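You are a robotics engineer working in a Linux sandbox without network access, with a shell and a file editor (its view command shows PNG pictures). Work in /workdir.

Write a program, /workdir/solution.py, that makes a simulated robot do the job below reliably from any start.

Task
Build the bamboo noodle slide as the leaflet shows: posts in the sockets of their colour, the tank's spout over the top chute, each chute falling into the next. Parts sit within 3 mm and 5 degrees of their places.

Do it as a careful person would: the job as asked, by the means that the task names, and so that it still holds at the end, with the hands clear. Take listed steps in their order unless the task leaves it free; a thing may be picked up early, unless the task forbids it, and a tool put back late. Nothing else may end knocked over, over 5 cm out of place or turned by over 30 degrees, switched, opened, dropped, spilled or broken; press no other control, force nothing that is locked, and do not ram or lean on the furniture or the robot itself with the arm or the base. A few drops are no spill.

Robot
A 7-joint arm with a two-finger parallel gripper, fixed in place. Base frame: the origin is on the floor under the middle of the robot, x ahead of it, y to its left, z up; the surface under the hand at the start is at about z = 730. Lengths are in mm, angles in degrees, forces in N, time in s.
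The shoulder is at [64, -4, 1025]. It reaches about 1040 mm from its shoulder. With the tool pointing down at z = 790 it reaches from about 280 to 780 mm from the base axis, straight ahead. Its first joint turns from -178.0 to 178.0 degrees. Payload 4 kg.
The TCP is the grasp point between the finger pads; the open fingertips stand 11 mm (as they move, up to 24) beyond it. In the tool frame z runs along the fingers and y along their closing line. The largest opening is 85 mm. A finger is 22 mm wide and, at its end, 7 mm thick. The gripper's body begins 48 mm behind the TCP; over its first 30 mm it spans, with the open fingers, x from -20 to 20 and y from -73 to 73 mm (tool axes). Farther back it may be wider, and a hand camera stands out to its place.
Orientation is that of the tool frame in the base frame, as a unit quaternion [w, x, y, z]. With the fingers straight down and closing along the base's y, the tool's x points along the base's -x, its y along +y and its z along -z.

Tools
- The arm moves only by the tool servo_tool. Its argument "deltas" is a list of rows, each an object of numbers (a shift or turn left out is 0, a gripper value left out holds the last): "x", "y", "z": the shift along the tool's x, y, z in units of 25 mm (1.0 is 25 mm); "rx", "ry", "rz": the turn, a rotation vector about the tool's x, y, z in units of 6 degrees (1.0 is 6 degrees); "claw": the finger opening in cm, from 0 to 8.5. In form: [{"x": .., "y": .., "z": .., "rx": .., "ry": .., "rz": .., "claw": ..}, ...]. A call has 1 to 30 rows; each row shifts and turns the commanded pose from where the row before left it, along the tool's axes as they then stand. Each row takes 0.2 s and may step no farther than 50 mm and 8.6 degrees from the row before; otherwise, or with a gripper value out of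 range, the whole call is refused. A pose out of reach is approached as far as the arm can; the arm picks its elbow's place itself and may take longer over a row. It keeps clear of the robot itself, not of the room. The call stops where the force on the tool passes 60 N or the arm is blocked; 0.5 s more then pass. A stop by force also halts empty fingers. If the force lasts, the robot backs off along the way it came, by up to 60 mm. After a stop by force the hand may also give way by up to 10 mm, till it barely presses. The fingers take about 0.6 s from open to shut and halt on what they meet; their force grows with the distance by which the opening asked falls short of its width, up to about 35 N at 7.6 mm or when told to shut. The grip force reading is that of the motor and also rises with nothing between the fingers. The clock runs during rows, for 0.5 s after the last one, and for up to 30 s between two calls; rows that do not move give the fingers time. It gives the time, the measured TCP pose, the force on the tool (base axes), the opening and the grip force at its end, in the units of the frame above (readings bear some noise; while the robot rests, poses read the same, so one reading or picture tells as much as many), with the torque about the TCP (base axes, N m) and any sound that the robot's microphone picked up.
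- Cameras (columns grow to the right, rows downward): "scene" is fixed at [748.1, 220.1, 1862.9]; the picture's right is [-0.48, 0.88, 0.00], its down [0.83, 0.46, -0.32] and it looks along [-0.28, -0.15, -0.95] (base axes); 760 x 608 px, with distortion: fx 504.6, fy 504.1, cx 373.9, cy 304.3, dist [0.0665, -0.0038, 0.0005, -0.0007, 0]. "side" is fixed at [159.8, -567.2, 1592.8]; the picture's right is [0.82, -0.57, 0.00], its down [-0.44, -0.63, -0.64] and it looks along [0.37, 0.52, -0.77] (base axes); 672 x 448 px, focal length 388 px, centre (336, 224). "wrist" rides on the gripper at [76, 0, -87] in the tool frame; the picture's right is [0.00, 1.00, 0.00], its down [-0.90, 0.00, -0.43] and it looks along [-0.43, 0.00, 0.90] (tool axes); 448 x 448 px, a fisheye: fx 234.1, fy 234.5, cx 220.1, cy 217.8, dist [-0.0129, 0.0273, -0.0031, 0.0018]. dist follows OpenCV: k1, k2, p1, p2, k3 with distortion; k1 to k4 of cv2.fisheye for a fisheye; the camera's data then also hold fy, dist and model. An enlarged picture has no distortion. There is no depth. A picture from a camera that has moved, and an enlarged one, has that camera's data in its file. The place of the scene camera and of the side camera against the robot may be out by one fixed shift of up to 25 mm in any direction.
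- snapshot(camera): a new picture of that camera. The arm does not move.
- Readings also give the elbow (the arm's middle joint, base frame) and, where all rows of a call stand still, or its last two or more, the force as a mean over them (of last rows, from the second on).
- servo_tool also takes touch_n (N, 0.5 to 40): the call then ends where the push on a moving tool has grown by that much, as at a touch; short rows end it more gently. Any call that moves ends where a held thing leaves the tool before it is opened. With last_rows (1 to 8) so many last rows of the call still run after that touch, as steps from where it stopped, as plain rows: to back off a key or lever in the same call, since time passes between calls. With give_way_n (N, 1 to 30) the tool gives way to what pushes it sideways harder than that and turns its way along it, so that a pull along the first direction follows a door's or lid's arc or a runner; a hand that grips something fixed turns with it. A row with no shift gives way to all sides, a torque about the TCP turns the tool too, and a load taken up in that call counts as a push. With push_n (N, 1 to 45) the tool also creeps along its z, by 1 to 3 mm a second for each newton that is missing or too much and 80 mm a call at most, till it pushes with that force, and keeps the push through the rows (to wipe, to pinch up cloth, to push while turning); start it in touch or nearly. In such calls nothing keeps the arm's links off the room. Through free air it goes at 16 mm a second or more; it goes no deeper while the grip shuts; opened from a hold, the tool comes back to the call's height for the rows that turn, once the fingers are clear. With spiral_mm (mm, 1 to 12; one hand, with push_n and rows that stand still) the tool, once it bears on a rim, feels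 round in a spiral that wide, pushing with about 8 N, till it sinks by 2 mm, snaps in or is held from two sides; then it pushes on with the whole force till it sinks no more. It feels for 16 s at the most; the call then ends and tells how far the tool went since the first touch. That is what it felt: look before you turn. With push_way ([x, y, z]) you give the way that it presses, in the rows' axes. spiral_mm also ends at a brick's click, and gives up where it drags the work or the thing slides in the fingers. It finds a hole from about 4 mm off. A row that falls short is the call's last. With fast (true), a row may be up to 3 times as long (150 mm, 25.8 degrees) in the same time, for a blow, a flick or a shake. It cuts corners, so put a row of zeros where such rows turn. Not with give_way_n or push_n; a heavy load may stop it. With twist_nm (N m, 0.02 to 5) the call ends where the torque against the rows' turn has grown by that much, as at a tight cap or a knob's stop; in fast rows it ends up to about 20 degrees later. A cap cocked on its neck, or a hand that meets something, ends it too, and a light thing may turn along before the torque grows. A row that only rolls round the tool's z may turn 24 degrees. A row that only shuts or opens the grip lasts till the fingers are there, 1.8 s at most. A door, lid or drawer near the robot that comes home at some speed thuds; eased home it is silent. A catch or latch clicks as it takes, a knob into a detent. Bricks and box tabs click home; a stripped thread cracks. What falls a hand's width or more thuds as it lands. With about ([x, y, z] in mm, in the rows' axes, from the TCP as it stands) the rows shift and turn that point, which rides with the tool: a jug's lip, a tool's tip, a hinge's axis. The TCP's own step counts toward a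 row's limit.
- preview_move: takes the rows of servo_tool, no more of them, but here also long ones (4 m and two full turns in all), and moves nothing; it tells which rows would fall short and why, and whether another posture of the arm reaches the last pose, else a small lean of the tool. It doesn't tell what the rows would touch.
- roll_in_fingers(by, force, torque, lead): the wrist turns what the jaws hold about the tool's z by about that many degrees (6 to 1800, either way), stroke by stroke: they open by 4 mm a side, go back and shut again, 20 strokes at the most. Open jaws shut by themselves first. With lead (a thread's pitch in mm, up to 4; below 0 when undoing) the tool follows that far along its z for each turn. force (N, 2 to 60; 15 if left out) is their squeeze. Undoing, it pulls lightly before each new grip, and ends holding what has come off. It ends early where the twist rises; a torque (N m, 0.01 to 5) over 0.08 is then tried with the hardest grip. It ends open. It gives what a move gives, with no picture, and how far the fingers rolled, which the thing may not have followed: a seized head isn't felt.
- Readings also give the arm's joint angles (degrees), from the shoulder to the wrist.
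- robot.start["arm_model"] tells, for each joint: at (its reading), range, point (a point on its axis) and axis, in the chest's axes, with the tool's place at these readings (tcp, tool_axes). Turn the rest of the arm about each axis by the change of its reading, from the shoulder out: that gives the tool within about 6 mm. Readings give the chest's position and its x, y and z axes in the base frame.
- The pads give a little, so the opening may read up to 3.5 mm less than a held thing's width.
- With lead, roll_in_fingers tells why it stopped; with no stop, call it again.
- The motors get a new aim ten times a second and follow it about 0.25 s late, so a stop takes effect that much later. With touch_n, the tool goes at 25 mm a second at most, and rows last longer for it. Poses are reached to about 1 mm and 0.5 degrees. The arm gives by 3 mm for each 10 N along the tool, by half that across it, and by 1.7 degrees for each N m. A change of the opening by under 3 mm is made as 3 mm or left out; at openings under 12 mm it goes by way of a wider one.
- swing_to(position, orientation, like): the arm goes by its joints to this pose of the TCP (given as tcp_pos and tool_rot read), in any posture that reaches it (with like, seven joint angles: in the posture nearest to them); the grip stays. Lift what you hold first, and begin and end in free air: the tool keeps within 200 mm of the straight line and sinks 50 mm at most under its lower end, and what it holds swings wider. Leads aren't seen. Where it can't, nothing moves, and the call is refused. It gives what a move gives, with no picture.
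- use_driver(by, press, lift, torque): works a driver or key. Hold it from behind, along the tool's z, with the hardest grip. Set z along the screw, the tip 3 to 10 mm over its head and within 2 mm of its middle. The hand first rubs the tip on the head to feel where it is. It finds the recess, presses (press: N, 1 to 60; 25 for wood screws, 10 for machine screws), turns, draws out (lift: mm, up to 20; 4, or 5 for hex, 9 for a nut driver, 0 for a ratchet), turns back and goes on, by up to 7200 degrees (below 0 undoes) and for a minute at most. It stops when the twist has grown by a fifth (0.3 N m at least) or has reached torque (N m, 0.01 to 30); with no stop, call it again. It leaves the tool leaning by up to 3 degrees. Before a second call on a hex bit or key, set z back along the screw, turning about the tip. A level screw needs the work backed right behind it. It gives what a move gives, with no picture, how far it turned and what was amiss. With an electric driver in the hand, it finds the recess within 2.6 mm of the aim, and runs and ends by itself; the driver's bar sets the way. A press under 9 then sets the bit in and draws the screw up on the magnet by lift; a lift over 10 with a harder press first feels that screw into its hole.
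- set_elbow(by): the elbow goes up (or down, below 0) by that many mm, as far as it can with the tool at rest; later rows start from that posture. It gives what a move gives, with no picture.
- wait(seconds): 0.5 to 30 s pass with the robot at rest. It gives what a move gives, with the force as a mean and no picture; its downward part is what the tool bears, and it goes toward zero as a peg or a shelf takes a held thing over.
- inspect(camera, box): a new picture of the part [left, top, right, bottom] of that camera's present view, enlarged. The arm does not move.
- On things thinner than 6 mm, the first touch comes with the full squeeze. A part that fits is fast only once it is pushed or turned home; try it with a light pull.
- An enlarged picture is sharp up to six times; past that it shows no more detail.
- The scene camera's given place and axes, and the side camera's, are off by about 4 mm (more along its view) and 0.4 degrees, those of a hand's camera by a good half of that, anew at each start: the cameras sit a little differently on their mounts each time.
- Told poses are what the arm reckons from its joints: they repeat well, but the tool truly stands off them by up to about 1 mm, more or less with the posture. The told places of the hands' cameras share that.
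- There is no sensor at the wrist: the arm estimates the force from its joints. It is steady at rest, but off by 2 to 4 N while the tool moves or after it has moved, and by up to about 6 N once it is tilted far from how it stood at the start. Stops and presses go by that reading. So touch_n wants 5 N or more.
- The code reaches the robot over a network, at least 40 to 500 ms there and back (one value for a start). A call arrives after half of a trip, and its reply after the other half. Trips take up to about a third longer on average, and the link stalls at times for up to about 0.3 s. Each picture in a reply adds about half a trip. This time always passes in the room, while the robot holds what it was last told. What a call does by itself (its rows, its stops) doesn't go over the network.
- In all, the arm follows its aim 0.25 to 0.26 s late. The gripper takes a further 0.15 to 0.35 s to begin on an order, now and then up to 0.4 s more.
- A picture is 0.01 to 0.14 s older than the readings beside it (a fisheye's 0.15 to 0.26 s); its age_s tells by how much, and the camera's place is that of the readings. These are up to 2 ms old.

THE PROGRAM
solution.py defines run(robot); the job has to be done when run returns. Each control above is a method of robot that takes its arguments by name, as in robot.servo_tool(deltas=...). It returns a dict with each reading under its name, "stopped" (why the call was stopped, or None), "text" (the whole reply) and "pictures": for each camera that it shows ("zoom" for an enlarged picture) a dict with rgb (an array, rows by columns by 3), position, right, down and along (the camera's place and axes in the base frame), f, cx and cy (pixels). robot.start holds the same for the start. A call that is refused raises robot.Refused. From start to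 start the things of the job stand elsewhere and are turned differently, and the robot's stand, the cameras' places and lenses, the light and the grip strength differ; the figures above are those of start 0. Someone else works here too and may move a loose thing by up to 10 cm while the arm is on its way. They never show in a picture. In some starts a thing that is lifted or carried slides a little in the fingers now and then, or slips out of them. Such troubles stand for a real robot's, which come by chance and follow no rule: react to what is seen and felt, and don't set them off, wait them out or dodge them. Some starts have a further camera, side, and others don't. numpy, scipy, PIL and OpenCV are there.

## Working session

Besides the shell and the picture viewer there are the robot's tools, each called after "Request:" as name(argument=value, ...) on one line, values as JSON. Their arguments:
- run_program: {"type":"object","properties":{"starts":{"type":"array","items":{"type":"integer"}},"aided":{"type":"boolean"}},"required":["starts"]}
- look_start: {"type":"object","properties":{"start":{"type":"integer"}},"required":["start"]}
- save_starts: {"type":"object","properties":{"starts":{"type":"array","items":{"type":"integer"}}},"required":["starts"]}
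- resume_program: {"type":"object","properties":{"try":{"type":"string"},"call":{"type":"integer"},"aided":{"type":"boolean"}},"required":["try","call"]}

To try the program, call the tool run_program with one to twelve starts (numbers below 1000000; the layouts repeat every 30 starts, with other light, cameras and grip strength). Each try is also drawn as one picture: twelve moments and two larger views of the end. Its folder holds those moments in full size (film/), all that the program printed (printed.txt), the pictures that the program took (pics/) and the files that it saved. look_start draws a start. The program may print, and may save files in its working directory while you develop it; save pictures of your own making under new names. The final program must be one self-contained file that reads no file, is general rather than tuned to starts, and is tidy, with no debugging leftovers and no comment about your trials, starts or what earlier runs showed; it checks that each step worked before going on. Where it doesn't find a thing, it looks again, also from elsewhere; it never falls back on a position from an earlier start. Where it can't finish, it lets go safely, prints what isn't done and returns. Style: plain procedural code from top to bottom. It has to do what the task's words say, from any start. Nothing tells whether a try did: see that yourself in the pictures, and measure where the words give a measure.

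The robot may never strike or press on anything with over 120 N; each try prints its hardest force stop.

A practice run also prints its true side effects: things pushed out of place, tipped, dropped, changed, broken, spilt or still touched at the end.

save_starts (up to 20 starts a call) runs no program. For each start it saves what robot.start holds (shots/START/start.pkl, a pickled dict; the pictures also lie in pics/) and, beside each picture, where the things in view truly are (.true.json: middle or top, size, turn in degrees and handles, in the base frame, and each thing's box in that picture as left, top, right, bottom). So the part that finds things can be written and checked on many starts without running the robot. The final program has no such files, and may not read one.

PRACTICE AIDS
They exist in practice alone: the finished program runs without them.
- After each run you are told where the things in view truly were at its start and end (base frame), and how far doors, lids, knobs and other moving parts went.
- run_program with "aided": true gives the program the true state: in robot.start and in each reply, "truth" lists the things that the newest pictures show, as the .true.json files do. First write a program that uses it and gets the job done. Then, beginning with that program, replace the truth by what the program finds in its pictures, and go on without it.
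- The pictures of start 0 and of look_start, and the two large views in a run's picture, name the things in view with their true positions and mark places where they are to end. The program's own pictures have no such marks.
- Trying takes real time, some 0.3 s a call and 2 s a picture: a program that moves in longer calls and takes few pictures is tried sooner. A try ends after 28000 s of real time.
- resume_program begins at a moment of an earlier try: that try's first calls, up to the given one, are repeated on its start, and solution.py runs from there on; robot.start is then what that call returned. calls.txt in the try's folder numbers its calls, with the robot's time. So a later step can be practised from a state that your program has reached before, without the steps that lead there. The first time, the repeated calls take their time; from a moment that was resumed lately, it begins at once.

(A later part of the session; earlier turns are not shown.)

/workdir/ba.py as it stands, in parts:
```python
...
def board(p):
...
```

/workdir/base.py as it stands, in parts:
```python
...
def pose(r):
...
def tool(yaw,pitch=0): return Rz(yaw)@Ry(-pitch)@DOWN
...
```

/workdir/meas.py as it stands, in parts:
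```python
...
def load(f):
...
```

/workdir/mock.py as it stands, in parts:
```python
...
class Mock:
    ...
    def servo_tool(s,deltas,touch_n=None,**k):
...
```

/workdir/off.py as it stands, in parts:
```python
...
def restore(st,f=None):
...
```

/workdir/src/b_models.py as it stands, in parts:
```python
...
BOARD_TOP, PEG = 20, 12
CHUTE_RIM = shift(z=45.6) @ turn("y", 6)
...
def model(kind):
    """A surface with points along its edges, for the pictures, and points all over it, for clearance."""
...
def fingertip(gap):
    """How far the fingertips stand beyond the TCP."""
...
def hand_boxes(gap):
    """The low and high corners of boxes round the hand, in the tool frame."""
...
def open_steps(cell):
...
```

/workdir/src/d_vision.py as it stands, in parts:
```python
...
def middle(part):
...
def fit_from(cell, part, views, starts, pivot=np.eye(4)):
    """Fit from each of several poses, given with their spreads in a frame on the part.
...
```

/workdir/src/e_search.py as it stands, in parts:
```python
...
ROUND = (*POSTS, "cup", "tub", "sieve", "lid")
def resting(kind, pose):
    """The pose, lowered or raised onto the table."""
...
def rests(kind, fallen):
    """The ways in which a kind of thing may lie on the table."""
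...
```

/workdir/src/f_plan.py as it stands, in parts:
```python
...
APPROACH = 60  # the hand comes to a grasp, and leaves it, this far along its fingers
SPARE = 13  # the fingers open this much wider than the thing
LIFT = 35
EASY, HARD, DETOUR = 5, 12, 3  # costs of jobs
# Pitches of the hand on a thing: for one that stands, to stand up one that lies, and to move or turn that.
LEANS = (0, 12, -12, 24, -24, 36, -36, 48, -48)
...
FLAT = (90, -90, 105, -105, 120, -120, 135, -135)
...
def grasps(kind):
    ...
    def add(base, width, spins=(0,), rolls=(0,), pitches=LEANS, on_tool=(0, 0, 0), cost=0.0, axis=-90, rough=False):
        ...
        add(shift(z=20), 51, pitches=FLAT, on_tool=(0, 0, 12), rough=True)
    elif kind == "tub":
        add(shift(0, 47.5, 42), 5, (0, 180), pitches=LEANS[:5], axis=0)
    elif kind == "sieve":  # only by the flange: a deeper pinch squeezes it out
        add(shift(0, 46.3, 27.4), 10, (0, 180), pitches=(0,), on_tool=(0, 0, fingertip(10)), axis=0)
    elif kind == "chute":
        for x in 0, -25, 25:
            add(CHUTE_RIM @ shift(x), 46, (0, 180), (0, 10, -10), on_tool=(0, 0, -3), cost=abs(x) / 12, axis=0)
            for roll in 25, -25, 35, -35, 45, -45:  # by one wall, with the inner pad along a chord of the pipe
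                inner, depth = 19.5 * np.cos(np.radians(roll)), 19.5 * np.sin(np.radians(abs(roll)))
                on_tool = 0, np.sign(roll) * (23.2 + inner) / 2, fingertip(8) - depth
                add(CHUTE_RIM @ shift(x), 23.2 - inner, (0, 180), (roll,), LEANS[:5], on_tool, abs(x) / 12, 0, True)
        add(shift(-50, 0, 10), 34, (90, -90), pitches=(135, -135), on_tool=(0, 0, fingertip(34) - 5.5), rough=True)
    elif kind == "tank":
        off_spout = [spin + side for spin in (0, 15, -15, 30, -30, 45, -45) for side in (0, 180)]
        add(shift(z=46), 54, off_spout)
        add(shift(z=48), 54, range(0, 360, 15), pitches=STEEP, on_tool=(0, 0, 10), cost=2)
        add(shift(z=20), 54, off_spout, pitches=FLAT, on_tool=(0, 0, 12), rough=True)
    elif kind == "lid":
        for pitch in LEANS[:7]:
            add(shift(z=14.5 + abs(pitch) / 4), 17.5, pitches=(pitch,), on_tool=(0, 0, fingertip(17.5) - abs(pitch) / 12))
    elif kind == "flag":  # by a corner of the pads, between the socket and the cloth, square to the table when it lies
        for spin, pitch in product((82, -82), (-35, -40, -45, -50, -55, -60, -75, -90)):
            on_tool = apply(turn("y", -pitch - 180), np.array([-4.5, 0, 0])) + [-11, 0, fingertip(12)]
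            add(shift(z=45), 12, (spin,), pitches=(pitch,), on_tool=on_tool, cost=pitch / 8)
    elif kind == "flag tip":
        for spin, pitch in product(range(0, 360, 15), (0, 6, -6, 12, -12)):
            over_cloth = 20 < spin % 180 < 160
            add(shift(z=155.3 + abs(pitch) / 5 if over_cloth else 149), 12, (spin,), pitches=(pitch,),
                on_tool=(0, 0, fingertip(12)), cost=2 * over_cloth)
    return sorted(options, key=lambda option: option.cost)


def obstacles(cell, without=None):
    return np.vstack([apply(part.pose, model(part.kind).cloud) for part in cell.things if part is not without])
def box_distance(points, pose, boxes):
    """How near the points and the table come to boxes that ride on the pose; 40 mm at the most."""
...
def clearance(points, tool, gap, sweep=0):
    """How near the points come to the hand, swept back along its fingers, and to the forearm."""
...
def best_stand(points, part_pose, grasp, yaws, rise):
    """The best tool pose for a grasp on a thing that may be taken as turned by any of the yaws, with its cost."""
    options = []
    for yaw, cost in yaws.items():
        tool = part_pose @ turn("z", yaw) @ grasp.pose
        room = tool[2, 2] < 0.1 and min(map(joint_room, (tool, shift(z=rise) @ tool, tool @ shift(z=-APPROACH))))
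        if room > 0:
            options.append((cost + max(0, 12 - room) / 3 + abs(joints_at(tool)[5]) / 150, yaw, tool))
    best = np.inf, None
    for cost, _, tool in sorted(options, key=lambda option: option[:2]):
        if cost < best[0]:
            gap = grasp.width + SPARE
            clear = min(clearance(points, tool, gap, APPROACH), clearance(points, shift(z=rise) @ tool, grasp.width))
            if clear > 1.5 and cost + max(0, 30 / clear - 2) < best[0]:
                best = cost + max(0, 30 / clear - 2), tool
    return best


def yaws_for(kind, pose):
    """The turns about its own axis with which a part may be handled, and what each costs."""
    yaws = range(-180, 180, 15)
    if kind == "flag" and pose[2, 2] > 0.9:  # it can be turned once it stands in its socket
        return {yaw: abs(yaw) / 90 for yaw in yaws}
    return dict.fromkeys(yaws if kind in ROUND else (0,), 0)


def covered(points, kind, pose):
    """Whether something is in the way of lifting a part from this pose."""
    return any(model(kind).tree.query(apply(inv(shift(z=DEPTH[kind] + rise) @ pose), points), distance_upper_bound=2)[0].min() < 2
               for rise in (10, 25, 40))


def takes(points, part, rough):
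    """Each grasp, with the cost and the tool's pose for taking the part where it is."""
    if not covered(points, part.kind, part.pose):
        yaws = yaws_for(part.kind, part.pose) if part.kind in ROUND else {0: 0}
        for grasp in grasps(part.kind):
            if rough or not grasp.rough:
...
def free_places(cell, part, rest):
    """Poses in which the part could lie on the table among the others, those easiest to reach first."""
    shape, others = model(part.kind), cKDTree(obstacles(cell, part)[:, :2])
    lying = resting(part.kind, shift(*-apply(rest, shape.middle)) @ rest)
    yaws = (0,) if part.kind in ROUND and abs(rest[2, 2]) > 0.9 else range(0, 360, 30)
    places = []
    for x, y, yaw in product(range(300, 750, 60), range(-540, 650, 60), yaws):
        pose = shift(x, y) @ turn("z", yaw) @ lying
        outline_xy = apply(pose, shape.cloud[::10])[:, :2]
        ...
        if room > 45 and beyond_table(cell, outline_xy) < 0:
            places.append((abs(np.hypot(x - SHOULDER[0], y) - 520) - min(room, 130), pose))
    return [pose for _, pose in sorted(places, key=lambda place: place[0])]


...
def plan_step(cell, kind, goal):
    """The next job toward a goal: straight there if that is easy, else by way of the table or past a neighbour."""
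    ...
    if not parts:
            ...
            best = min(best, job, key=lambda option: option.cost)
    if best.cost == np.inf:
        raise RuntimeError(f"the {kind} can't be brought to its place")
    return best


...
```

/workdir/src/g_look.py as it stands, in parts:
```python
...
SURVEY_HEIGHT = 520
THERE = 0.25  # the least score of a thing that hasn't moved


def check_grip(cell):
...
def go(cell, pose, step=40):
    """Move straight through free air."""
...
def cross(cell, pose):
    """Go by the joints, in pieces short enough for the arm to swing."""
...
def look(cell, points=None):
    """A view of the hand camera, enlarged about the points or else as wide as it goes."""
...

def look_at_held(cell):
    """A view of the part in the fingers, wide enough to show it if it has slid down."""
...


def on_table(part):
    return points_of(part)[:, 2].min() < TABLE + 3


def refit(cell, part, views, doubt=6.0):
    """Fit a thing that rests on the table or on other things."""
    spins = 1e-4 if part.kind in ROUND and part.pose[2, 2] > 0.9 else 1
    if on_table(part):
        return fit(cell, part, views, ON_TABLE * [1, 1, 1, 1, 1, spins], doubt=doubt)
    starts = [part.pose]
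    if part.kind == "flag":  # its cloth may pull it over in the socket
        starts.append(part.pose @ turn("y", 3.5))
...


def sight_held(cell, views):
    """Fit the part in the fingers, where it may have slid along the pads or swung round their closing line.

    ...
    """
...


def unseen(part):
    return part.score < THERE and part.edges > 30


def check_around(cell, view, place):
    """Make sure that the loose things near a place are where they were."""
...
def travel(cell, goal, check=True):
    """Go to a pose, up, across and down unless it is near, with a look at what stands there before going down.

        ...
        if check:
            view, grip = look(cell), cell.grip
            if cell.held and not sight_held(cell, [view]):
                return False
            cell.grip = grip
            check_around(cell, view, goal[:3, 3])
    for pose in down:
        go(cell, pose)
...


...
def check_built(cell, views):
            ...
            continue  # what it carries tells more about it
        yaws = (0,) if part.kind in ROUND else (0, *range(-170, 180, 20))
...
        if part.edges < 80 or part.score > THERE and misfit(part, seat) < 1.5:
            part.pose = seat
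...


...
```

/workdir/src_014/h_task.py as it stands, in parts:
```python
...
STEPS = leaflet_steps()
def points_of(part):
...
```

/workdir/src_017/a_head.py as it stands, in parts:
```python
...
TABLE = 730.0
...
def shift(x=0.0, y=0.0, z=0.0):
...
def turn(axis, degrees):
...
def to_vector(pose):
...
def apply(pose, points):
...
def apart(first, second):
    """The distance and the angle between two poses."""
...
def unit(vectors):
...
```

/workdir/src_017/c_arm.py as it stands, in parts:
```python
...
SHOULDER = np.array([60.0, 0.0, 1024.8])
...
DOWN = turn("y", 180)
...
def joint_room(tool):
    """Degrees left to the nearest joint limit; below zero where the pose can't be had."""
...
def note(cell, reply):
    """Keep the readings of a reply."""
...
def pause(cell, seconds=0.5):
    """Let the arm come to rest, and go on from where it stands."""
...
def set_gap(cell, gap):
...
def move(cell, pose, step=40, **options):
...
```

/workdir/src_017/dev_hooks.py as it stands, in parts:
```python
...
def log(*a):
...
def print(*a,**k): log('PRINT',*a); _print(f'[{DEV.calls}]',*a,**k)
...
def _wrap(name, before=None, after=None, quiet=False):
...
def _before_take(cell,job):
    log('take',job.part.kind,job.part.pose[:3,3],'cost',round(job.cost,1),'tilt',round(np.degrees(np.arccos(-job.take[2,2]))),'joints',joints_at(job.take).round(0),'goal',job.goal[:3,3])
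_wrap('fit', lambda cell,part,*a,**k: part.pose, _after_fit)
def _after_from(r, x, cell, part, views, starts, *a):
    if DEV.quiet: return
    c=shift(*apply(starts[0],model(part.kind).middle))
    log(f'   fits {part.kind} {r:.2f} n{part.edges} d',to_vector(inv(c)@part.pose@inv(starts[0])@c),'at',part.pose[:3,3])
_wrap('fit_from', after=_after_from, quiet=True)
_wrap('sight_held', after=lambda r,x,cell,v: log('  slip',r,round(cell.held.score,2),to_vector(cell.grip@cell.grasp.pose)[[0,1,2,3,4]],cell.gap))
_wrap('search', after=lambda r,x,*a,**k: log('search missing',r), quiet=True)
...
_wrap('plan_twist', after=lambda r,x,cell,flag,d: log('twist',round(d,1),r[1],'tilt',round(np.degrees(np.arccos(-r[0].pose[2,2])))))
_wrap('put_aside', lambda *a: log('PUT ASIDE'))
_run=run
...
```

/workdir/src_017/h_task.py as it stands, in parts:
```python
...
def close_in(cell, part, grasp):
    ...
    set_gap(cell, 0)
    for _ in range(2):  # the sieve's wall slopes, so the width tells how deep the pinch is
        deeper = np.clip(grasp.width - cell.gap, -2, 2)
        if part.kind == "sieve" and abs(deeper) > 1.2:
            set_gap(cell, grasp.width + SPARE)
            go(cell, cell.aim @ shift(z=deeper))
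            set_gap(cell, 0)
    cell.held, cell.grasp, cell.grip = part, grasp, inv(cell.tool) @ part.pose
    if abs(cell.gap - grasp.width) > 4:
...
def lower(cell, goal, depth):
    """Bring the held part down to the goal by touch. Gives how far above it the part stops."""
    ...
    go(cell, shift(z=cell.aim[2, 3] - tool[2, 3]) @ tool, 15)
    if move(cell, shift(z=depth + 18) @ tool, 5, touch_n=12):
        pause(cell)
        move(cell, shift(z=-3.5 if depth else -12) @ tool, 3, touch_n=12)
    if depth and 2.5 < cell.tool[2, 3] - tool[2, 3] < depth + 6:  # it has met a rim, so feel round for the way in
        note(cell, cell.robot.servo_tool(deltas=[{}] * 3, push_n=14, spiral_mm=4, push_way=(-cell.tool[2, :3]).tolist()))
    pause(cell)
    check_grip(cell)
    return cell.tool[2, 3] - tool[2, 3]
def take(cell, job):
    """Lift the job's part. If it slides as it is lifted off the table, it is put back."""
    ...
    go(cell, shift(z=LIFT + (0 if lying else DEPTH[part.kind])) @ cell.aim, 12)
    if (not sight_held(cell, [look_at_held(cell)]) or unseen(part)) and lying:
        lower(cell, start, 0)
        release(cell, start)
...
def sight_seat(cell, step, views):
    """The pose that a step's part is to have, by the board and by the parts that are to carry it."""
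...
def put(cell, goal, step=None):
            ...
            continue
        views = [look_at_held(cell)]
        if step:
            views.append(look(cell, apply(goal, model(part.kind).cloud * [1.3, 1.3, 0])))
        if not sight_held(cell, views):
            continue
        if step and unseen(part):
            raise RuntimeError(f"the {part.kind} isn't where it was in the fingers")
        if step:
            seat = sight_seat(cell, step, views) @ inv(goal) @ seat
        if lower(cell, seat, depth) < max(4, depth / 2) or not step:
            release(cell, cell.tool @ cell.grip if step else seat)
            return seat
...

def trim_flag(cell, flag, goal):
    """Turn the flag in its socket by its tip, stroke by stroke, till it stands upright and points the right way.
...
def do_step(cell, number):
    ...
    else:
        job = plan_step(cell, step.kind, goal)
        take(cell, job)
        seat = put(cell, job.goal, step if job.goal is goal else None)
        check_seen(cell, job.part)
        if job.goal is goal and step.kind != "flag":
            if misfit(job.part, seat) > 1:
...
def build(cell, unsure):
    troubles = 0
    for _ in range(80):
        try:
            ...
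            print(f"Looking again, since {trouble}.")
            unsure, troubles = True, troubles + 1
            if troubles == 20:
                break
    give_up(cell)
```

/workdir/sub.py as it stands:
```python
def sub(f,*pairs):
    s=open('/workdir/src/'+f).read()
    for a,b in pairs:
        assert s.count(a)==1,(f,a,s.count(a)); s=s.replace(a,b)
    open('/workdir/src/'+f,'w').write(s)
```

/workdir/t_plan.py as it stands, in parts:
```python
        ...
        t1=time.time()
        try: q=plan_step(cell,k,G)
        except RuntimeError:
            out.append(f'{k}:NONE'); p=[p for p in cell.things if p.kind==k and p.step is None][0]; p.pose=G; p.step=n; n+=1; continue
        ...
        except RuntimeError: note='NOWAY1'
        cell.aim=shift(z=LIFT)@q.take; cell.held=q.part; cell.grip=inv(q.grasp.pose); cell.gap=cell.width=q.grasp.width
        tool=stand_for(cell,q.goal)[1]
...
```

```bash
cd /workdir; cat > e1.py <<'E'
from sub import sub
sub('f_plan.py',
('''            for roll in 25, -25, 35, -35, 45, -45:  # by one wall, with the inner pad along a chord of the pipe
                inner, depth = 19.5 * np.cos(np.radians(roll)), 19.5 * np.sin(np.radians(abs(roll)))
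                on_tool = 0, np.sign(roll) * (23.2 + inner) / 2, fingertip(8) - depth
                add(CHUTE_RIM @ shift(x), 23.2 - inner, (0, 180), (roll,), LEANS[:5], on_tool, abs(x) / 12, 0, True)
''','''            for roll, pitch in product((25, -25, 35, -35, 45, -45), LEANS[:5]):  # by one wall, on a chord of the pipe
                inner, depth = 19.5 * np.cos(np.radians(roll)), 19.5 * np.sin(np.radians(abs(roll)))
                on_tool = 0, np.sign(roll) * (23.2 + inner) / 2, fingertip(8) - depth + abs(pitch) / 5
                add(CHUTE_RIM @ shift(x), 23.2 - inner, (0, 180), (roll,), (pitch,), on_tool, abs(x) / 12, axis=0, rough=True)
'''),
('''    return sorted(options, key=lambda option: option.cost)


def obstacles''','''    aloft = shift(z=2 * TABLE)
    points = apply(aloft, model(kind.split()[0]).cloud)
    options = [option for option in options if box_distance(points, aloft @ option.pose, hand_boxes(option.width + SPARE)) > 1.5]
    return sorted(options, key=lambda option: option.cost)


def obstacles'''))
sub('g_look.py',
('''    spins = 1e-4 if part.kind in ROUND and part.pose[2, 2] > 0.9 else 1
''','''    spins = 1e-4 if part.kind in ROUND and abs(part.pose[2, 2]) > 0.9 else 1
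'''),
('''    starts = [part.pose]
    if part.kind == "flag":  # its cloth may pull it over in the socket
        starts.append(part.pose @ turn("y", 3.5))
    return fit_from(cell, part, views, starts, np.array([2, 2, 1, 2, 2, 3 * spins]))
''','''    leans = (0, 3.5) if part.kind == "flag" else (0,)  # its cloth may pull the flag over in the socket
    return fit_from(cell, part, views, [(part.pose @ turn("y", lean), (3, 3, 1, 2, 2, 3 * spins)) for lean in leans])
'''),
('''        yaws = (0,) if part.kind in ROUND else (0, *range(-170, 180, 20))
        fit_from(cell, part, views, [seat @ turn("z", yaw) for yaw in yaws], np.array([3, 3, 1, 2, 2, 1e-3 if part.kind in ROUND else 10]))
''','''        yaws, spin = ((0,), 1e-3) if part.kind in ROUND else ((0, *range(-170, 180, 20)), 10)
        fit_from(cell, part, views, [(seat @ turn("z", yaw), (3, 3, 1, 2, 2, spin)) for yaw in yaws])
'''))
s=open('src/g_look.py').read()
a=s.index('def sight_held'); b=s.index('def unseen')
s=s[:a]+'''def sight_held(cell):
    """Look at the part in the fingers, where it may have slid along the pads, swung or rolled.

    Gives the view, and the larger of the distance and the angle by which the part has shifted.
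    """
    part, hinge = cell.held, cell.grasp.hinge
    points = apply(cell.tool @ cell.grip, model(part.kind).cloud)
    view = look(cell, np.vstack([points, points - [0, 0, 15]]))
    square = cell.tool @ inv(cell.grasp.pose) @ hinge
    slip = inv(square) @ part.pose @ hinge
    pitch, _, roll = Rotation.from_matrix(slip[:3, :3]).as_euler("YZX", degrees=True)
    down = unit(-square[2, :3] * [1, 0, 1])

    def slid(drop, aside, swung):
        place = slip[:3, 3] * [1, 0, 1] + drop * down + aside * np.cross(down, [0, 1, 0])
        return square @ shift(*place) @ turn("y", pitch + swung) @ turn("x", roll) @ inv(hinge)

    starts = [(slid(*way), (4, 0.6, 4, 5, 4, 0.2)) for way in product((0, 12, 24, 36), (0, -12, 12), (0, -15, 15, -30, 30))]
    fit_from(cell, part, [view], [(slid(0, 0, 0), (1.2, 0.6, 1.2, 1.5, 1.2, 0.2))] + starts, hinge)
    if part.score < THERE:
        part.pose = slid(0, 0, 0)
    cell.grip = inv(cell.tool) @ part.pose
    return view, max(apart(slid(0, 0, 0) @ hinge, part.pose @ hinge))


'''+s[b:]
a=s.index('def look_at_held'); b=s.index('def on_table')
s=s[:a]+s[b:]
open('src/g_look.py','w').write(s)
sub('g_look.py',
('''            view, grip = look(cell), cell.grip
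            if cell.held and not sight_held(cell, [view]):
                return False
            cell.grip = grip
            check_around(cell, view, goal[:3, 3])
''','''            if cell.held and sight_held(cell)[1] > SLID:
                return False
            check_around(cell, look(cell), goal[:3, 3])
'''),
('''THERE = 0.25  # the least score of a thing that hasn't moved
''','''THERE = 0.25  # the least score of a thing that hasn't moved
SLID = 6  # a shift in the fingers, in mm or degrees, that calls for a new plan
'''))
sub('h_task.py',
('''    for _ in range(2):  # the sieve's wall slopes, so the width tells how deep the pinch is
        deeper = np.clip(grasp.width - cell.gap, -2, 2)
        if part.kind == "sieve" and abs(deeper) > 1.2:
            set_gap(cell, grasp.width + SPARE)
            go(cell, cell.aim @ shift(z=deeper))
            set_gap(cell, 0)
''',''),
('''    if move(cell, shift(z=depth + 18) @ tool, 5, touch_n=12):
        pause(cell)
        move(cell, shift(z=-3.5 if depth else -12) @ tool, 3, touch_n=12)
    if depth and 2.5 < cell.tool[2, 3] - tool[2, 3] < depth + 6:  # it has met a rim, so feel round for the way in
        note(cell, cell.robot.servo_tool(deltas=[{}] * 3, push_n=14, spiral_mm=4, push_way=(-cell.tool[2, :3]).tolist()))
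    pause(cell)
''','''    for height, step in (depth + 18, 5), (-3.5, 3), (-14, 3):
        free = move(cell, shift(z=height) @ tool, step, touch_n=12)
        if not free or height < 0 and cell.tool[2, 3] - tool[2, 3] > height + 0.5:
            break
        pause(cell)
    if depth and 2.5 < cell.tool[2, 3] - tool[2, 3] < depth + 6:  # it has met a rim, so feel round for the way in
        note(cell, cell.robot.servo_tool(deltas=[{}] * 3, push_n=14, spiral_mm=4, push_way=(-cell.tool[2, :3]).tolist()))
    pause(cell)
'''),
('''    if (not sight_held(cell, [look_at_held(cell)]) or unseen(part)) and lying:
''','''    if (sight_held(cell)[1] > 2 * SLID or unseen(part)) and lying:
'''),
('''        views = [look_at_held(cell)]
        if step:
            views.append(look(cell, apply(goal, model(part.kind).cloud * [1.3, 1.3, 0])))
        if not sight_held(cell, views):
            continue
        if step and unseen(part):
            raise RuntimeError(f"the {part.kind} isn't where it was in the fingers")
        if step:
            seat = sight_seat(cell, step, views) @ inv(goal) @ seat
        if lower(cell, seat, depth) < max(4, depth / 2) or not step:
''','''        view, shifted = sight_held(cell)
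        if shifted > SLID:
            continue
        if step and unseen(part):
            raise RuntimeError(f"the {part.kind} isn't where it was in the fingers")
        if step:
            views = [view, look(cell, apply(goal, model(part.kind).cloud * [1.3, 1.3, 0]))]
            seat = sight_seat(cell, step, views) @ inv(goal) @ seat
        if -8 < lower(cell, seat, depth) < max(4, depth / 2) or not step:
'''),
('''    troubles = 0
''','''    troubles = []
'''),
('''            unsure, troubles = True, troubles + 1
            if troubles == 20:
                break
''','''            unsure = True
            troubles.append((len(open_steps(cell)), str(trouble)))
            if len(troubles) == 20 or troubles.count(troubles[-1]) == 4:
                break
'''))
sub('dev_hooks.py',
("c=shift(*apply(starts[0],model(part.kind).middle))","starts=[starts[0][0]]; c=shift(*apply(starts[0],model(part.kind).middle))"),
("after=lambda r,x,cell,v: log('  slip',r,round(cell.held.score,2),to_vector(cell.grip@cell.grasp.pose)[[0,1,2,3,4]],cell.gap))","after=lambda r,x,cell: log('  slip',round(r[1],1),round(cell.held.score,2),to_vector(inv(cell.grasp.hinge)@cell.grasp.pose@cell.grip@cell.grasp.hinge)[:5],cell.gap))"),
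("'goal',job.goal[:3,3])","'goal',job.goal[:3,3],'w',round(job.grasp.width,1))"))
E
python e1.py; cat >> t_rec.py <<'E'
    if k=='chute': continue
    t=time.time()
    for _ in range(3):
        G=cell.board.pose@STEPS[open_steps(cell)[0]].pose
        try: job=plan_step(cell,k,G)
        except RuntimeError as e: print(e,time.time()-t); break
        print(round(job.cost,1),job.grasp.rough,job.take[:3,2],job.goal[:3,3],job.goal[:3,2],round(time.time()-t))
        if job.goal is G: break
        job.part.pose=job.goal
E
python t_rec.py; python t_plan.py 0 3
```

```text
017_start5 flag [[ -0.21  -0.03   0.98 485.14]
 [  0.97   0.14   0.21 281.93]
 [ -0.14   0.99  -0.   736.6 ]
 [  0.     0.     0.     1.  ]] [557.66 107.7  730.  ] -88.6610934904591
covered False nearest 7.430917402596074
the flag can't be brought to its place 0.10155868530273438
017_start3 yellow [[ -0.    -0.21   0.98 579.38]
 [ -0.     0.98   0.21 659.78]
 [ -1.     0.    -0.   745.  ]
 [  0.     0.     0.     1.  ]] [468.02 180.74 730.  ] -89.96056409814516
covered False nearest 55.43892458243706
38.3 True [ 0.44  0.32 -0.84] [ 566.75 -226.33  745.  ] [-0.5   0.87  0.  ] 6
12.2 False [ 0.25 -0.43 -0.87] [443.11  55.72 750.  ] [ 0. -0.  1.] 11
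017_start0 chute [[   0.93    0.38    0.    860.2 ]
 [  -0.38    0.93    0.   -134.86]
 [  -0.     -0.      1.    730.  ]
 [   0.      0.      0.      1.  ]] [432.2   53.64 730.  ] -92.35783432688703
covered True nearest 0.8826313502783547Traceback (most recent call last):
  File "/workdir/t_plan.py", line 24, in <module>
    tool=stand_for(cell,q.goal)[1]
         ~~~~~~~~~^^^^^^^^^^^^^
  File "<string>", line 1278, in stand_for
AttributeError: 'types.SimpleNamespace' object has no attribute 'grasp'. Did you mean: 'grip'?
```

```bash
cd /workdir; cat > e1.py <<'E'
from sub import sub
sub('f_plan.py',
('''        for spin, pitch in product((82, -82), (-35, -40, -45, -50, -55, -60, -75, -90)):
            on_tool = apply(turn("y", -pitch - 180), np.array([-4.5, 0, 0])) + [-11, 0, fingertip(12)]
            add(shift(z=45), 12, (spin,), pitches=(pitch,), on_tool=on_tool, cost=pitch / 8)
''','''        fine = [(45, -pitch) for pitch in (35, 40, 45, 50, 55, 60, 75, 90)]
        rough = [*product((45,), (45, 60, 75, 90)), *product((25,), FLAT[2:]), (177.5, 90), (177.5, -90)]
        for spin, (height, pitch) in product((82, -82), fine + rough):
            side = np.sign(pitch)
            corner = 11 * side * np.sign(90.5 - abs(pitch)), 0, fingertip(12)
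            add(shift(z=height), 12, (spin + 90 + 90 * side,), pitches=(pitch,), rough=(height, pitch) in rough,
                on_tool=apply(turn("y", -pitch - 180), np.array([4.5 * side, 0, 0])) + corner,
                cost=abs(height - 45) / 10 - abs(pitch) / 8)
'''),
('''            places.append((abs(np.hypot(x - SHOULDER[0], y) - 520) - min(room, 130), pose))
''','''            way = norm(middle(part)[:2] - [x, y])
            places.append((abs(np.hypot(x - SHOULDER[0], y) - 520) + way / 4 - min(room, 130), pose))
'''),
('''those easiest to reach first."""''','''those near and easy to reach first."""'''),
('''    if best.cost == np.inf:
        raise RuntimeError(f"the {kind} can't be brought to its place")
    return best
''','''    return best


def plan_nudge(cell, part):
    """The start and the end of the push with shut fingers that leaves a hemmed-in part the most room, if any does."""
    points, own = obstacles(cell, part), apply(part.pose, model(part.kind).cloud)
    floor, top = own[:, 2].min(), own[:, 2].max()
    around = cKDTree(points[points[:, 2] > floor + 3])
    best = around.query(own[::5])[0].min() + 8, None
    for heading, height, spin in product(range(0, 360, 30), (4, BOARD_TOP + 3), range(0, 360, 90)):
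        way = turn("z", heading)[:3, 0]
        rooms = [around.query(own[::5] + way * length)[0].min() for length in (10, 20, 30, NUDGE)]
        if rooms[-1] <= best[0] or min(rooms) < 3 or floor + height > top - 5:
            continue
        centred = shift(*middle(part)[:2], floor + height + fingertip(0)) @ turn("z", heading + spin) @ DOWN
        backs = [shift(*-way * back) @ centred for back in range(0, 200, 3)]
        start = next((tool for tool in backs if clearance(own, tool, 0, APPROACH) > 3), backs[-1])
        poses = [shift(*way * length) @ start for length in np.linspace(0, NUDGE + 3, 4)]
        if all(joint_room(tool) > 3 and clearance(points, tool, 0, APPROACH) > 2 for tool in poses):
            best = rooms[-1], (start, poses[-1])
    return best[1]
'''),
('''LIFT = 35
''','''LIFT, NUDGE = 35, 40
'''))
sub('h_task.py',
('''def trim_flag(''','''def nudge(cell, kind):
    """Push a part that can't be taken where it lies a little way into the open."""
    for part in [part for part in cell.things if part.kind == kind and part.step is None]:
        poses = plan_nudge(cell, part)
        if poses:
            set_gap(cell, 0)
            travel(cell, poses[0] @ shift(z=-APPROACH))
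            if move(cell, poses[0], 5, touch_n=8):
                move(cell, poses[1], 3, touch_n=8)
            go(cell, cell.aim @ shift(z=-APPROACH), 15)
            return


def trim_flag('''),
('''        job = plan_step(cell, step.kind, goal)
''','''        job = plan_step(cell, step.kind, goal)
        if job.cost == np.inf:
            nudge(cell, step.kind)
            raise RuntimeError(f"the {step.kind} can't be taken to its place from where it was")
'''))
sub('dev_hooks.py',("_wrap('put_aside',","_wrap('plan_nudge', after=lambda r,x,cell,part: log('NUDGE',part.kind,r and (r[0][:3,3],r[1][:3,3])))\n_wrap('put_aside',"))
E
python e1.py; sed -i 's/cell.grip=inv(q.grasp.pose); cell.gap=cell.width/cell.grip=inv(q.grasp.pose); cell.grasp=q.grasp; cell.gap=cell.width/; s/        try: q=plan_step(cell,k,G)/        q=plan_step(cell,k,G)/; s/        except RuntimeError:$/        if q.cost==np.inf:/' t_plan.py
cat > t_rec.py <<'E'
from off import *
def state(run,n): return restore(pickle.load(open(f'/workdir/runs/{run}/state_{n}.pkl','rb')))
def solve(cell,k,tag=''):
    t=time.time(); out=[]
    for _ in range(5):
        G=cell.board.pose@next(STEPS[n] for n in open_steps(cell) if STEPS[n].kind==k).pose
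        job=plan_step(cell,k,G)
        if job.cost==np.inf:
            p=[p for p in cell.things if p.kind==k and p.step is None][0]; n=plan_nudge(cell,p)
            if not n: out.append('NONE'); break
            d=n[1][:3,3]-n[0][:3,3]; p.pose=shift(*unit(d)*40)@p.pose; out.append(f'nudge{d.round()}'); continue
        out.append(f"{job.part.kind[:2]}{'R'*job.grasp.rough}w{job.grasp.width:.0f}c{job.cost:.0f}t{np.degrees(np.arccos(-job.take[2,2])):.0f}"+('' if job.goal is G else f'>{job.goal[0,3]:.0f},{job.goal[1,3]:.0f},u{job.goal[2,2]:.1f}'))
        if job.goal is G: break
        job.part.pose=job.goal
    print(tag,k,' '.join(out),f'{time.time()-t:.0f}s',flush=True)
if __name__=='__main__':
  for run,n,k in ('017_start5',663,'flag'),('017_start3',493,'yellow'):
    solve(state(run,n),k)
  cell=state('017_start3',493); p=[t for t in cell.things if t.kind=='yellow' and t.step is None][0]
  cell.things=[t for t in cell.things if t.step is not None or t.kind not in('blue',)]
  p.pose=cell.board.pose@shift(-179.5,-50,15)@turn('x',-90); solve(cell,'yellow','edge')
  rng=np.random.default_rng(0)
  for k,n in ('chute',3),('tank',3),('cup',2),('white',1),('flag',2):
    for trial in range(6):
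      cell=state('017_start3',493 if k!='cup' else 493)
      ps=[t for t in cell.things if t.kind==k]; p=ps[-1] if k!='chute' else [t for t in ps if t.step is None][0]; p.step=None
      cell.things=[t for t in cell.things if t is p or t.kind!=k or t.step is not None]
      R=rests(k,True); R=R if k=='flag' else R[1:]; rest=R[-1] if trial<2 else R[rng.integers(len(R))]
      while True:
        p.pose=resting(k,shift(rng.uniform(380,800),rng.uniform(-450,650))@turn('z',rng.uniform(0,360))@rest)
        if cKDTree(obstacles(cell,p)[:,:2]).query(points_of(p)[:,:2])[0].min()>3 and norm(middle(p)[:2]-cell.board.pose[:2,3])>200 and middle(p)[0]<700+200*(middle(p)[1]>150): break
      solve(cell,k,f'{middle(p)[:2].round()} u{p.pose[2,2]:.1f}')
E
timeout 560 python t_rec.py
```

```text
 flag NONE 2s
 yellow yeRw30c38t33>567,-226,u0.0 yew30c12t30 13s
edge yellow NONE 4s
[769. 447.] u-1.0 chute chRw34c35t45>463,-202,u0.1 chRw6c13t58>479,-179,u1.0 chw46c0t6 11s
[458. 501.] u-1.0 chute chRw34c33t45>530,-206,u0.1 chRw6c13t58>479,-179,u1.0 chw46c0t6 6s
[ 574. -441.] u0.1 chute nudge[ 22. -37.   0.] nudge[  0. -43.   0.] nudge[  0. -43.   0.] NONE 3s
[534. 620.] u0.1 chute chRw6c16t58>599,481,u1.0 chw46c2t6 3s
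[517. 529.] u0.1 chute chRw9c38t39>601,479,u1.0 chw46c3t6 3s
[402. -84.] u-1.0 chute chRw34c32t45>463,-202,u0.1 chRw6c13t58>479,-179,u1.0 chw46c0t6 7s
[814. 590.] u-1.0 tank taRw54c39t45>558,-151,u0.0 taw54c13t45>540,-197,u1.0 taw54c1t0 5s
[666. 564.] u-1.0 tank taRw54c29t45>544,-148,u0.0 taw54c8t66 5s
[798. 634.] u0.0 tank NONE 1s
[767. 606.] u0.0 tank NONE 1s
[806. 504.] u0.0 tank NONE 1s
[ 607. -218.] u0.0 tank taw54c16t32>525,-172,u1.0 taw54c1t0 1s
[687. 226.] u-1.0 cup cuRw51c26t60>540,-156,u0.1 cuw54c7t58 3s
[ 682. -432.] u-1.0 cup cuRw51c25t60>540,-156,u0.1 cuw54c7t58 3s
[386. -61.] u0.1 cup cuw54c23t16>720,180,u1.0 cuw54c1t0 7s
[786. 168.] u-1.0 cup cuRw51c25t60>540,-156,u0.1 cuw54c7t58 3s
[714. 190.] u0.1 cup cuw54c14t34>540,-180,u1.0 cuw54c1t0 2s
[644. 502.] u0.1 cup cuRw51c26t27>540,-156,u0.1 cuw54c7t58 5s
[ 579. -234.] u0.0 white whw30c11t15 0s
[697. 351.] u0.0 white whw30c8t45 1s
[781. 462.] u0.0 white whw30c16t33 1s
[714. 428.] u0.0 white whRw30c22t15>360,480,u1.0 whw30c0t0 1s
[ 518. -254.] u0.0 white whw30c8t45 0s
[ 635. -548.] u0.0 white whRw30c23t15>540,-180,u1.0 whw30c0t0 1s
[711. 180.] u0.0 flag flw12c11t45 0s
[658. 286.] u0.0 flag flRw12c22t15>485,-241,u0.0 flw12c6t55 15s
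[669. 348.] u0.0 flag nudge[37. 22.  0.] flw12c13t0>565,-102,u0.0 flw12c4t55 7s
[372. -84.] u0.0 flag flw12c8t55 0s
[737. 315.] u0.0 flag flw12c4t55 1s
[730. 328.] u0.0 flag flRw12c15t30>565,-102,u0.0 flw12c4t55 6s
```

```bash
cd /workdir; cat > e1.py <<'E'
from sub import sub
sub('f_plan.py',
("(177.5, 90), (177.5, -90)]","(178.6, 90), (178.6, -90)]"),
('''    for heading, height, spin in product(range(0, 360, 30), (4, BOARD_TOP + 3), range(0, 360, 90)):
        way = turn("z", heading)[:3, 0]
        rooms = [around.query(own[::5] + way * length)[0].min() for length in (10, 20, 30, NUDGE)]
        if rooms[-1] <= best[0] or min(rooms) < 3 or floor + height > top - 5:
            continue
        centred = shift(*middle(part)[:2], floor + height + fingertip(0)) @ turn("z", heading + spin) @ DOWN
        backs = [shift(*-way * back) @ centred for back in range(0, 200, 3)]
        start = next((tool for tool in backs if clearance(own, tool, 0, APPROACH) > 3), backs[-1])
        poses = [shift(*way * length) @ start for length in np.linspace(0, NUDGE + 3, 4)]
        if all(joint_room(tool) > 3 and clearance(points, tool, 0, APPROACH) > 2 for tool in poses):
            best = rooms[-1], (start, poses[-1])
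    return best[1]
''','''    for aside, heading, height in product((0, 0.4, -0.4), range(0, 360, 30), (4, BOARD_TOP + 3)):
        ahead = shift(*middle(part)[:2], floor + height) @ turn("z", heading) @ shift(y=aside * model(part.kind).radius)
        rooms = [around.query(own[::5] + ahead[:3, 0] * length)[0].min() for length in np.linspace(10, NUDGE, 4)]
        for spin in range(0, 360, 90) if rooms[-1] > best[0] and min(rooms) > 3 and floor + height < top - 5 else ():
            line = [ahead @ shift(x, 0, fingertip(0)) @ turn("z", spin) @ DOWN for x in range(-150, 60, 3)]
            touch = next((k for k, tool in enumerate(line) if clearance(own, tool, 0, APPROACH) < 3), 0)
            poses = line[touch - 1:touch + 1 + NUDGE // 3]
            if touch and all(joint_room(tool) > 3 and clearance(points, tool, 0, APPROACH) > 2 for tool in poses):
                best = rooms[-1] + 5, (poses[0], poses[-1])
                break
    return best[1]
'''))
E
python e1.py; sed -i 's/^  for k,n in (.chute.,3).*/  for k,n in ():/' t_rec.py; python t_rec.py; timeout 500 python t_plan.py 0 1 2 3 4 5 8 9
```

```text
 flag nudge[36. 21.  0.] flRw12c15t15>558,395,u0.0 flw12c5t55 15s
 yellow yeRw30c38t33>567,-226,u0.0 yew30c12t30 9s
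edge yellow NONE 3s
0 12 red:c7,t0,cl20/5,h1006,1s | red:c9,t12,cl24/3,h1006,1s | chute:c12,t20,cl22/18,h987,0s | flag:c5,t35,cl6/11,h1148,1s
1 11 red:c6,t0,cl16/5,h1006,1s | flag:c6,t40,cl6/10,h1146,1s
2 11 red:c5,t0,cl23/5,h1006,1s | red:c6,t0,cl11/5,h1006,1s | flag:c6,t40,cl6/10,h1146,1s
3 21 red:c9,t12,cl24/3,h1006,1s | chute:c5,t30,cl25/38,h1005,1s | blue:c9,t0,cl18/40,h1095,3s ASIDE[ 540. -180.] | yellow:c5,t12,cl6/18,h1045,1s | chute:c14,t6,cl2/25,h1002,4s | flag:c6,t40,cl6/10,h1146,1s
4 11 red:c8,t12,cl24/3,h1006,1s | flag:c7,t45,cl6/8,h1144,1s
5 14 red:c6,t0,cl13/5,h1006,2s | yellow:c7,t24,cl40/12,h1045,1s | chute:c8,t12,cl9/20,h1037,0s | chute:c10,t42,cl12/30,h1090,0s | flag:c11,t60,cl6/4,h1137,0s
8 27 red:c7,t0,cl26/5,h1006,2s | red:c9,t45,cl26/6,h1008,2s | chute:c6,t12,cl20/35,h1005,1s | chute:c11,t12,cl4/35,h1005,1s | flag:c14,t0,cl7/7,h834,13s ASIDE[ 505. -222.] | flag:c5,t35,cl6/11,h1183,1s
9 14 red:c9,t45,cl21/6,h1008,3s | red:c10,t12,cl8/3,h1006,2s | yellow:c6,t12,cl5/18,h1080,0s | chute:c8,t20,cl19/35,h1055,0s | flag:c11,t60,cl6/4,h1137,1s
```

```bash
cd /workdir; cat > t_n.py <<'E'
from t_rec import *
cell=state('017_start3',493); part=[t for t in cell.things if t.kind=='yellow' and t.step is None][0]
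cell.things=[t for t in cell.things if t.step is not None or t.kind not in('blue',)]
part.pose=cell.board.pose@shift(-179.5,-50,15)@turn('x',-90)
points, own = obstacles(cell, part), apply(part.pose, model(part.kind).cloud)
floor, top = own[:, 2].min(), own[:, 2].max(); around = cKDTree(points[points[:, 2] > floor + 3]); print(around.query(own[::5])[0].min(), middle(part))
for aside in 0,.4,-.4:
  ahead = shift(*middle(part)[:2], floor + 23) @ turn("z", 90) @ shift(y=aside * model(part.kind).radius)
  print([around.query(own[::5] + ahead[:3, 0] * length)[0].min() for length in np.linspace(10, NUDGE, 4)])
  for spin in 0,90,180,270:
    line = [ahead @ shift(x, 0, fingertip(0)) @ turn("z", spin) @ DOWN for x in range(-150, 60, 3)]
    touch = next((k for k, tool in enumerate(line) if clearance(own, tool, 0, APPROACH) < 3), 0)
    print(spin,touch,[(round(joint_room(t)),round(clearance(points,t,0,APPROACH),1)) for t in line[touch-1:touch+14:4]])
print([(t.kind,t.pose[:2,3].round()) for t in cell.things if t.step is None])
E
python t_n.py
```

```text
1.861759050755792 [471.4  360.24 745.  ]
[np.float64(3.7845962112661433), np.float64(1.9989778220770975), np.float64(0.2677538690773524), np.float64(1.7966929085291228)]
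0 41 [(32, np.float64(-1.9)), (33, np.float64(3.0)), (34, np.float64(3.0)), (35, np.float64(10.0))]
90 42 [(33, np.float64(-2.0)), (34, np.float64(3.0)), (35, np.float64(5.7)), (36, np.float64(5.1))]
180 41 [(32, np.float64(-1.9)), (33, np.float64(3.0)), (34, np.float64(3.0)), (35, np.float64(10.0))]
270 42 [(29, np.float64(-2.0)), (30, np.float64(3.0)), (31, np.float64(5.7)), (32, np.float64(5.1))]
[np.float64(3.7845962112661433), np.float64(1.9989778220770975), np.float64(0.2677538690773524), np.float64(1.7966929085291228)]
0 41 [(30, np.float64(3.0)), (31, np.float64(3.0)), (32, np.float64(3.0)), (33, np.float64(10.0))]
90 42 [(30, np.float64(3.0)), (31, np.float64(3.0)), (32, np.float64(5.8)), (33, np.float64(5.0))]
180 41 [(30, np.float64(3.0)), (31, np.float64(3.0)), (32, np.float64(3.0)), (33, np.float64(10.0))]
270 42 [(30, np.float64(3.0)), (31, np.float64(3.0)), (32, np.float64(5.8)), (33, np.float64(5.0))]
[np.float64(3.7845962112661433), np.float64(1.9989778220770975), np.float64(0.2677538690773524), np.float64(1.7966929085291228)]
0 41 [(35, np.float64(-2.1)), (36, np.float64(3.0)), (37, np.float64(3.0)), (38, np.float64(8.0))]
90 42 [(35, np.float64(-1.9)), (36, np.float64(3.0)), (37, np.float64(5.7)), (38, np.float64(3.0))]
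180 41 [(35, np.float64(-2.1)), (36, np.float64(3.0)), (37, np.float64(3.0)), (38, np.float64(8.0))]
270 42 [(27, np.float64(-1.9)), (28, np.float64(3.0)), (29, np.float64(5.7)), (30, np.float64(3.0))]
[('board', array([468., 181.])), ('chute', array([550., 495.])), ('chute', array([483., 486.])), ('flag', array([ 633., -163.])), ('lid', array([ 582., -333.])), ('tank', array([ 473., -376.])), ('leaflet', array([708., -95.])), ('white', array([395., 533.])), ('yellow', array([418., 360.]))]
```

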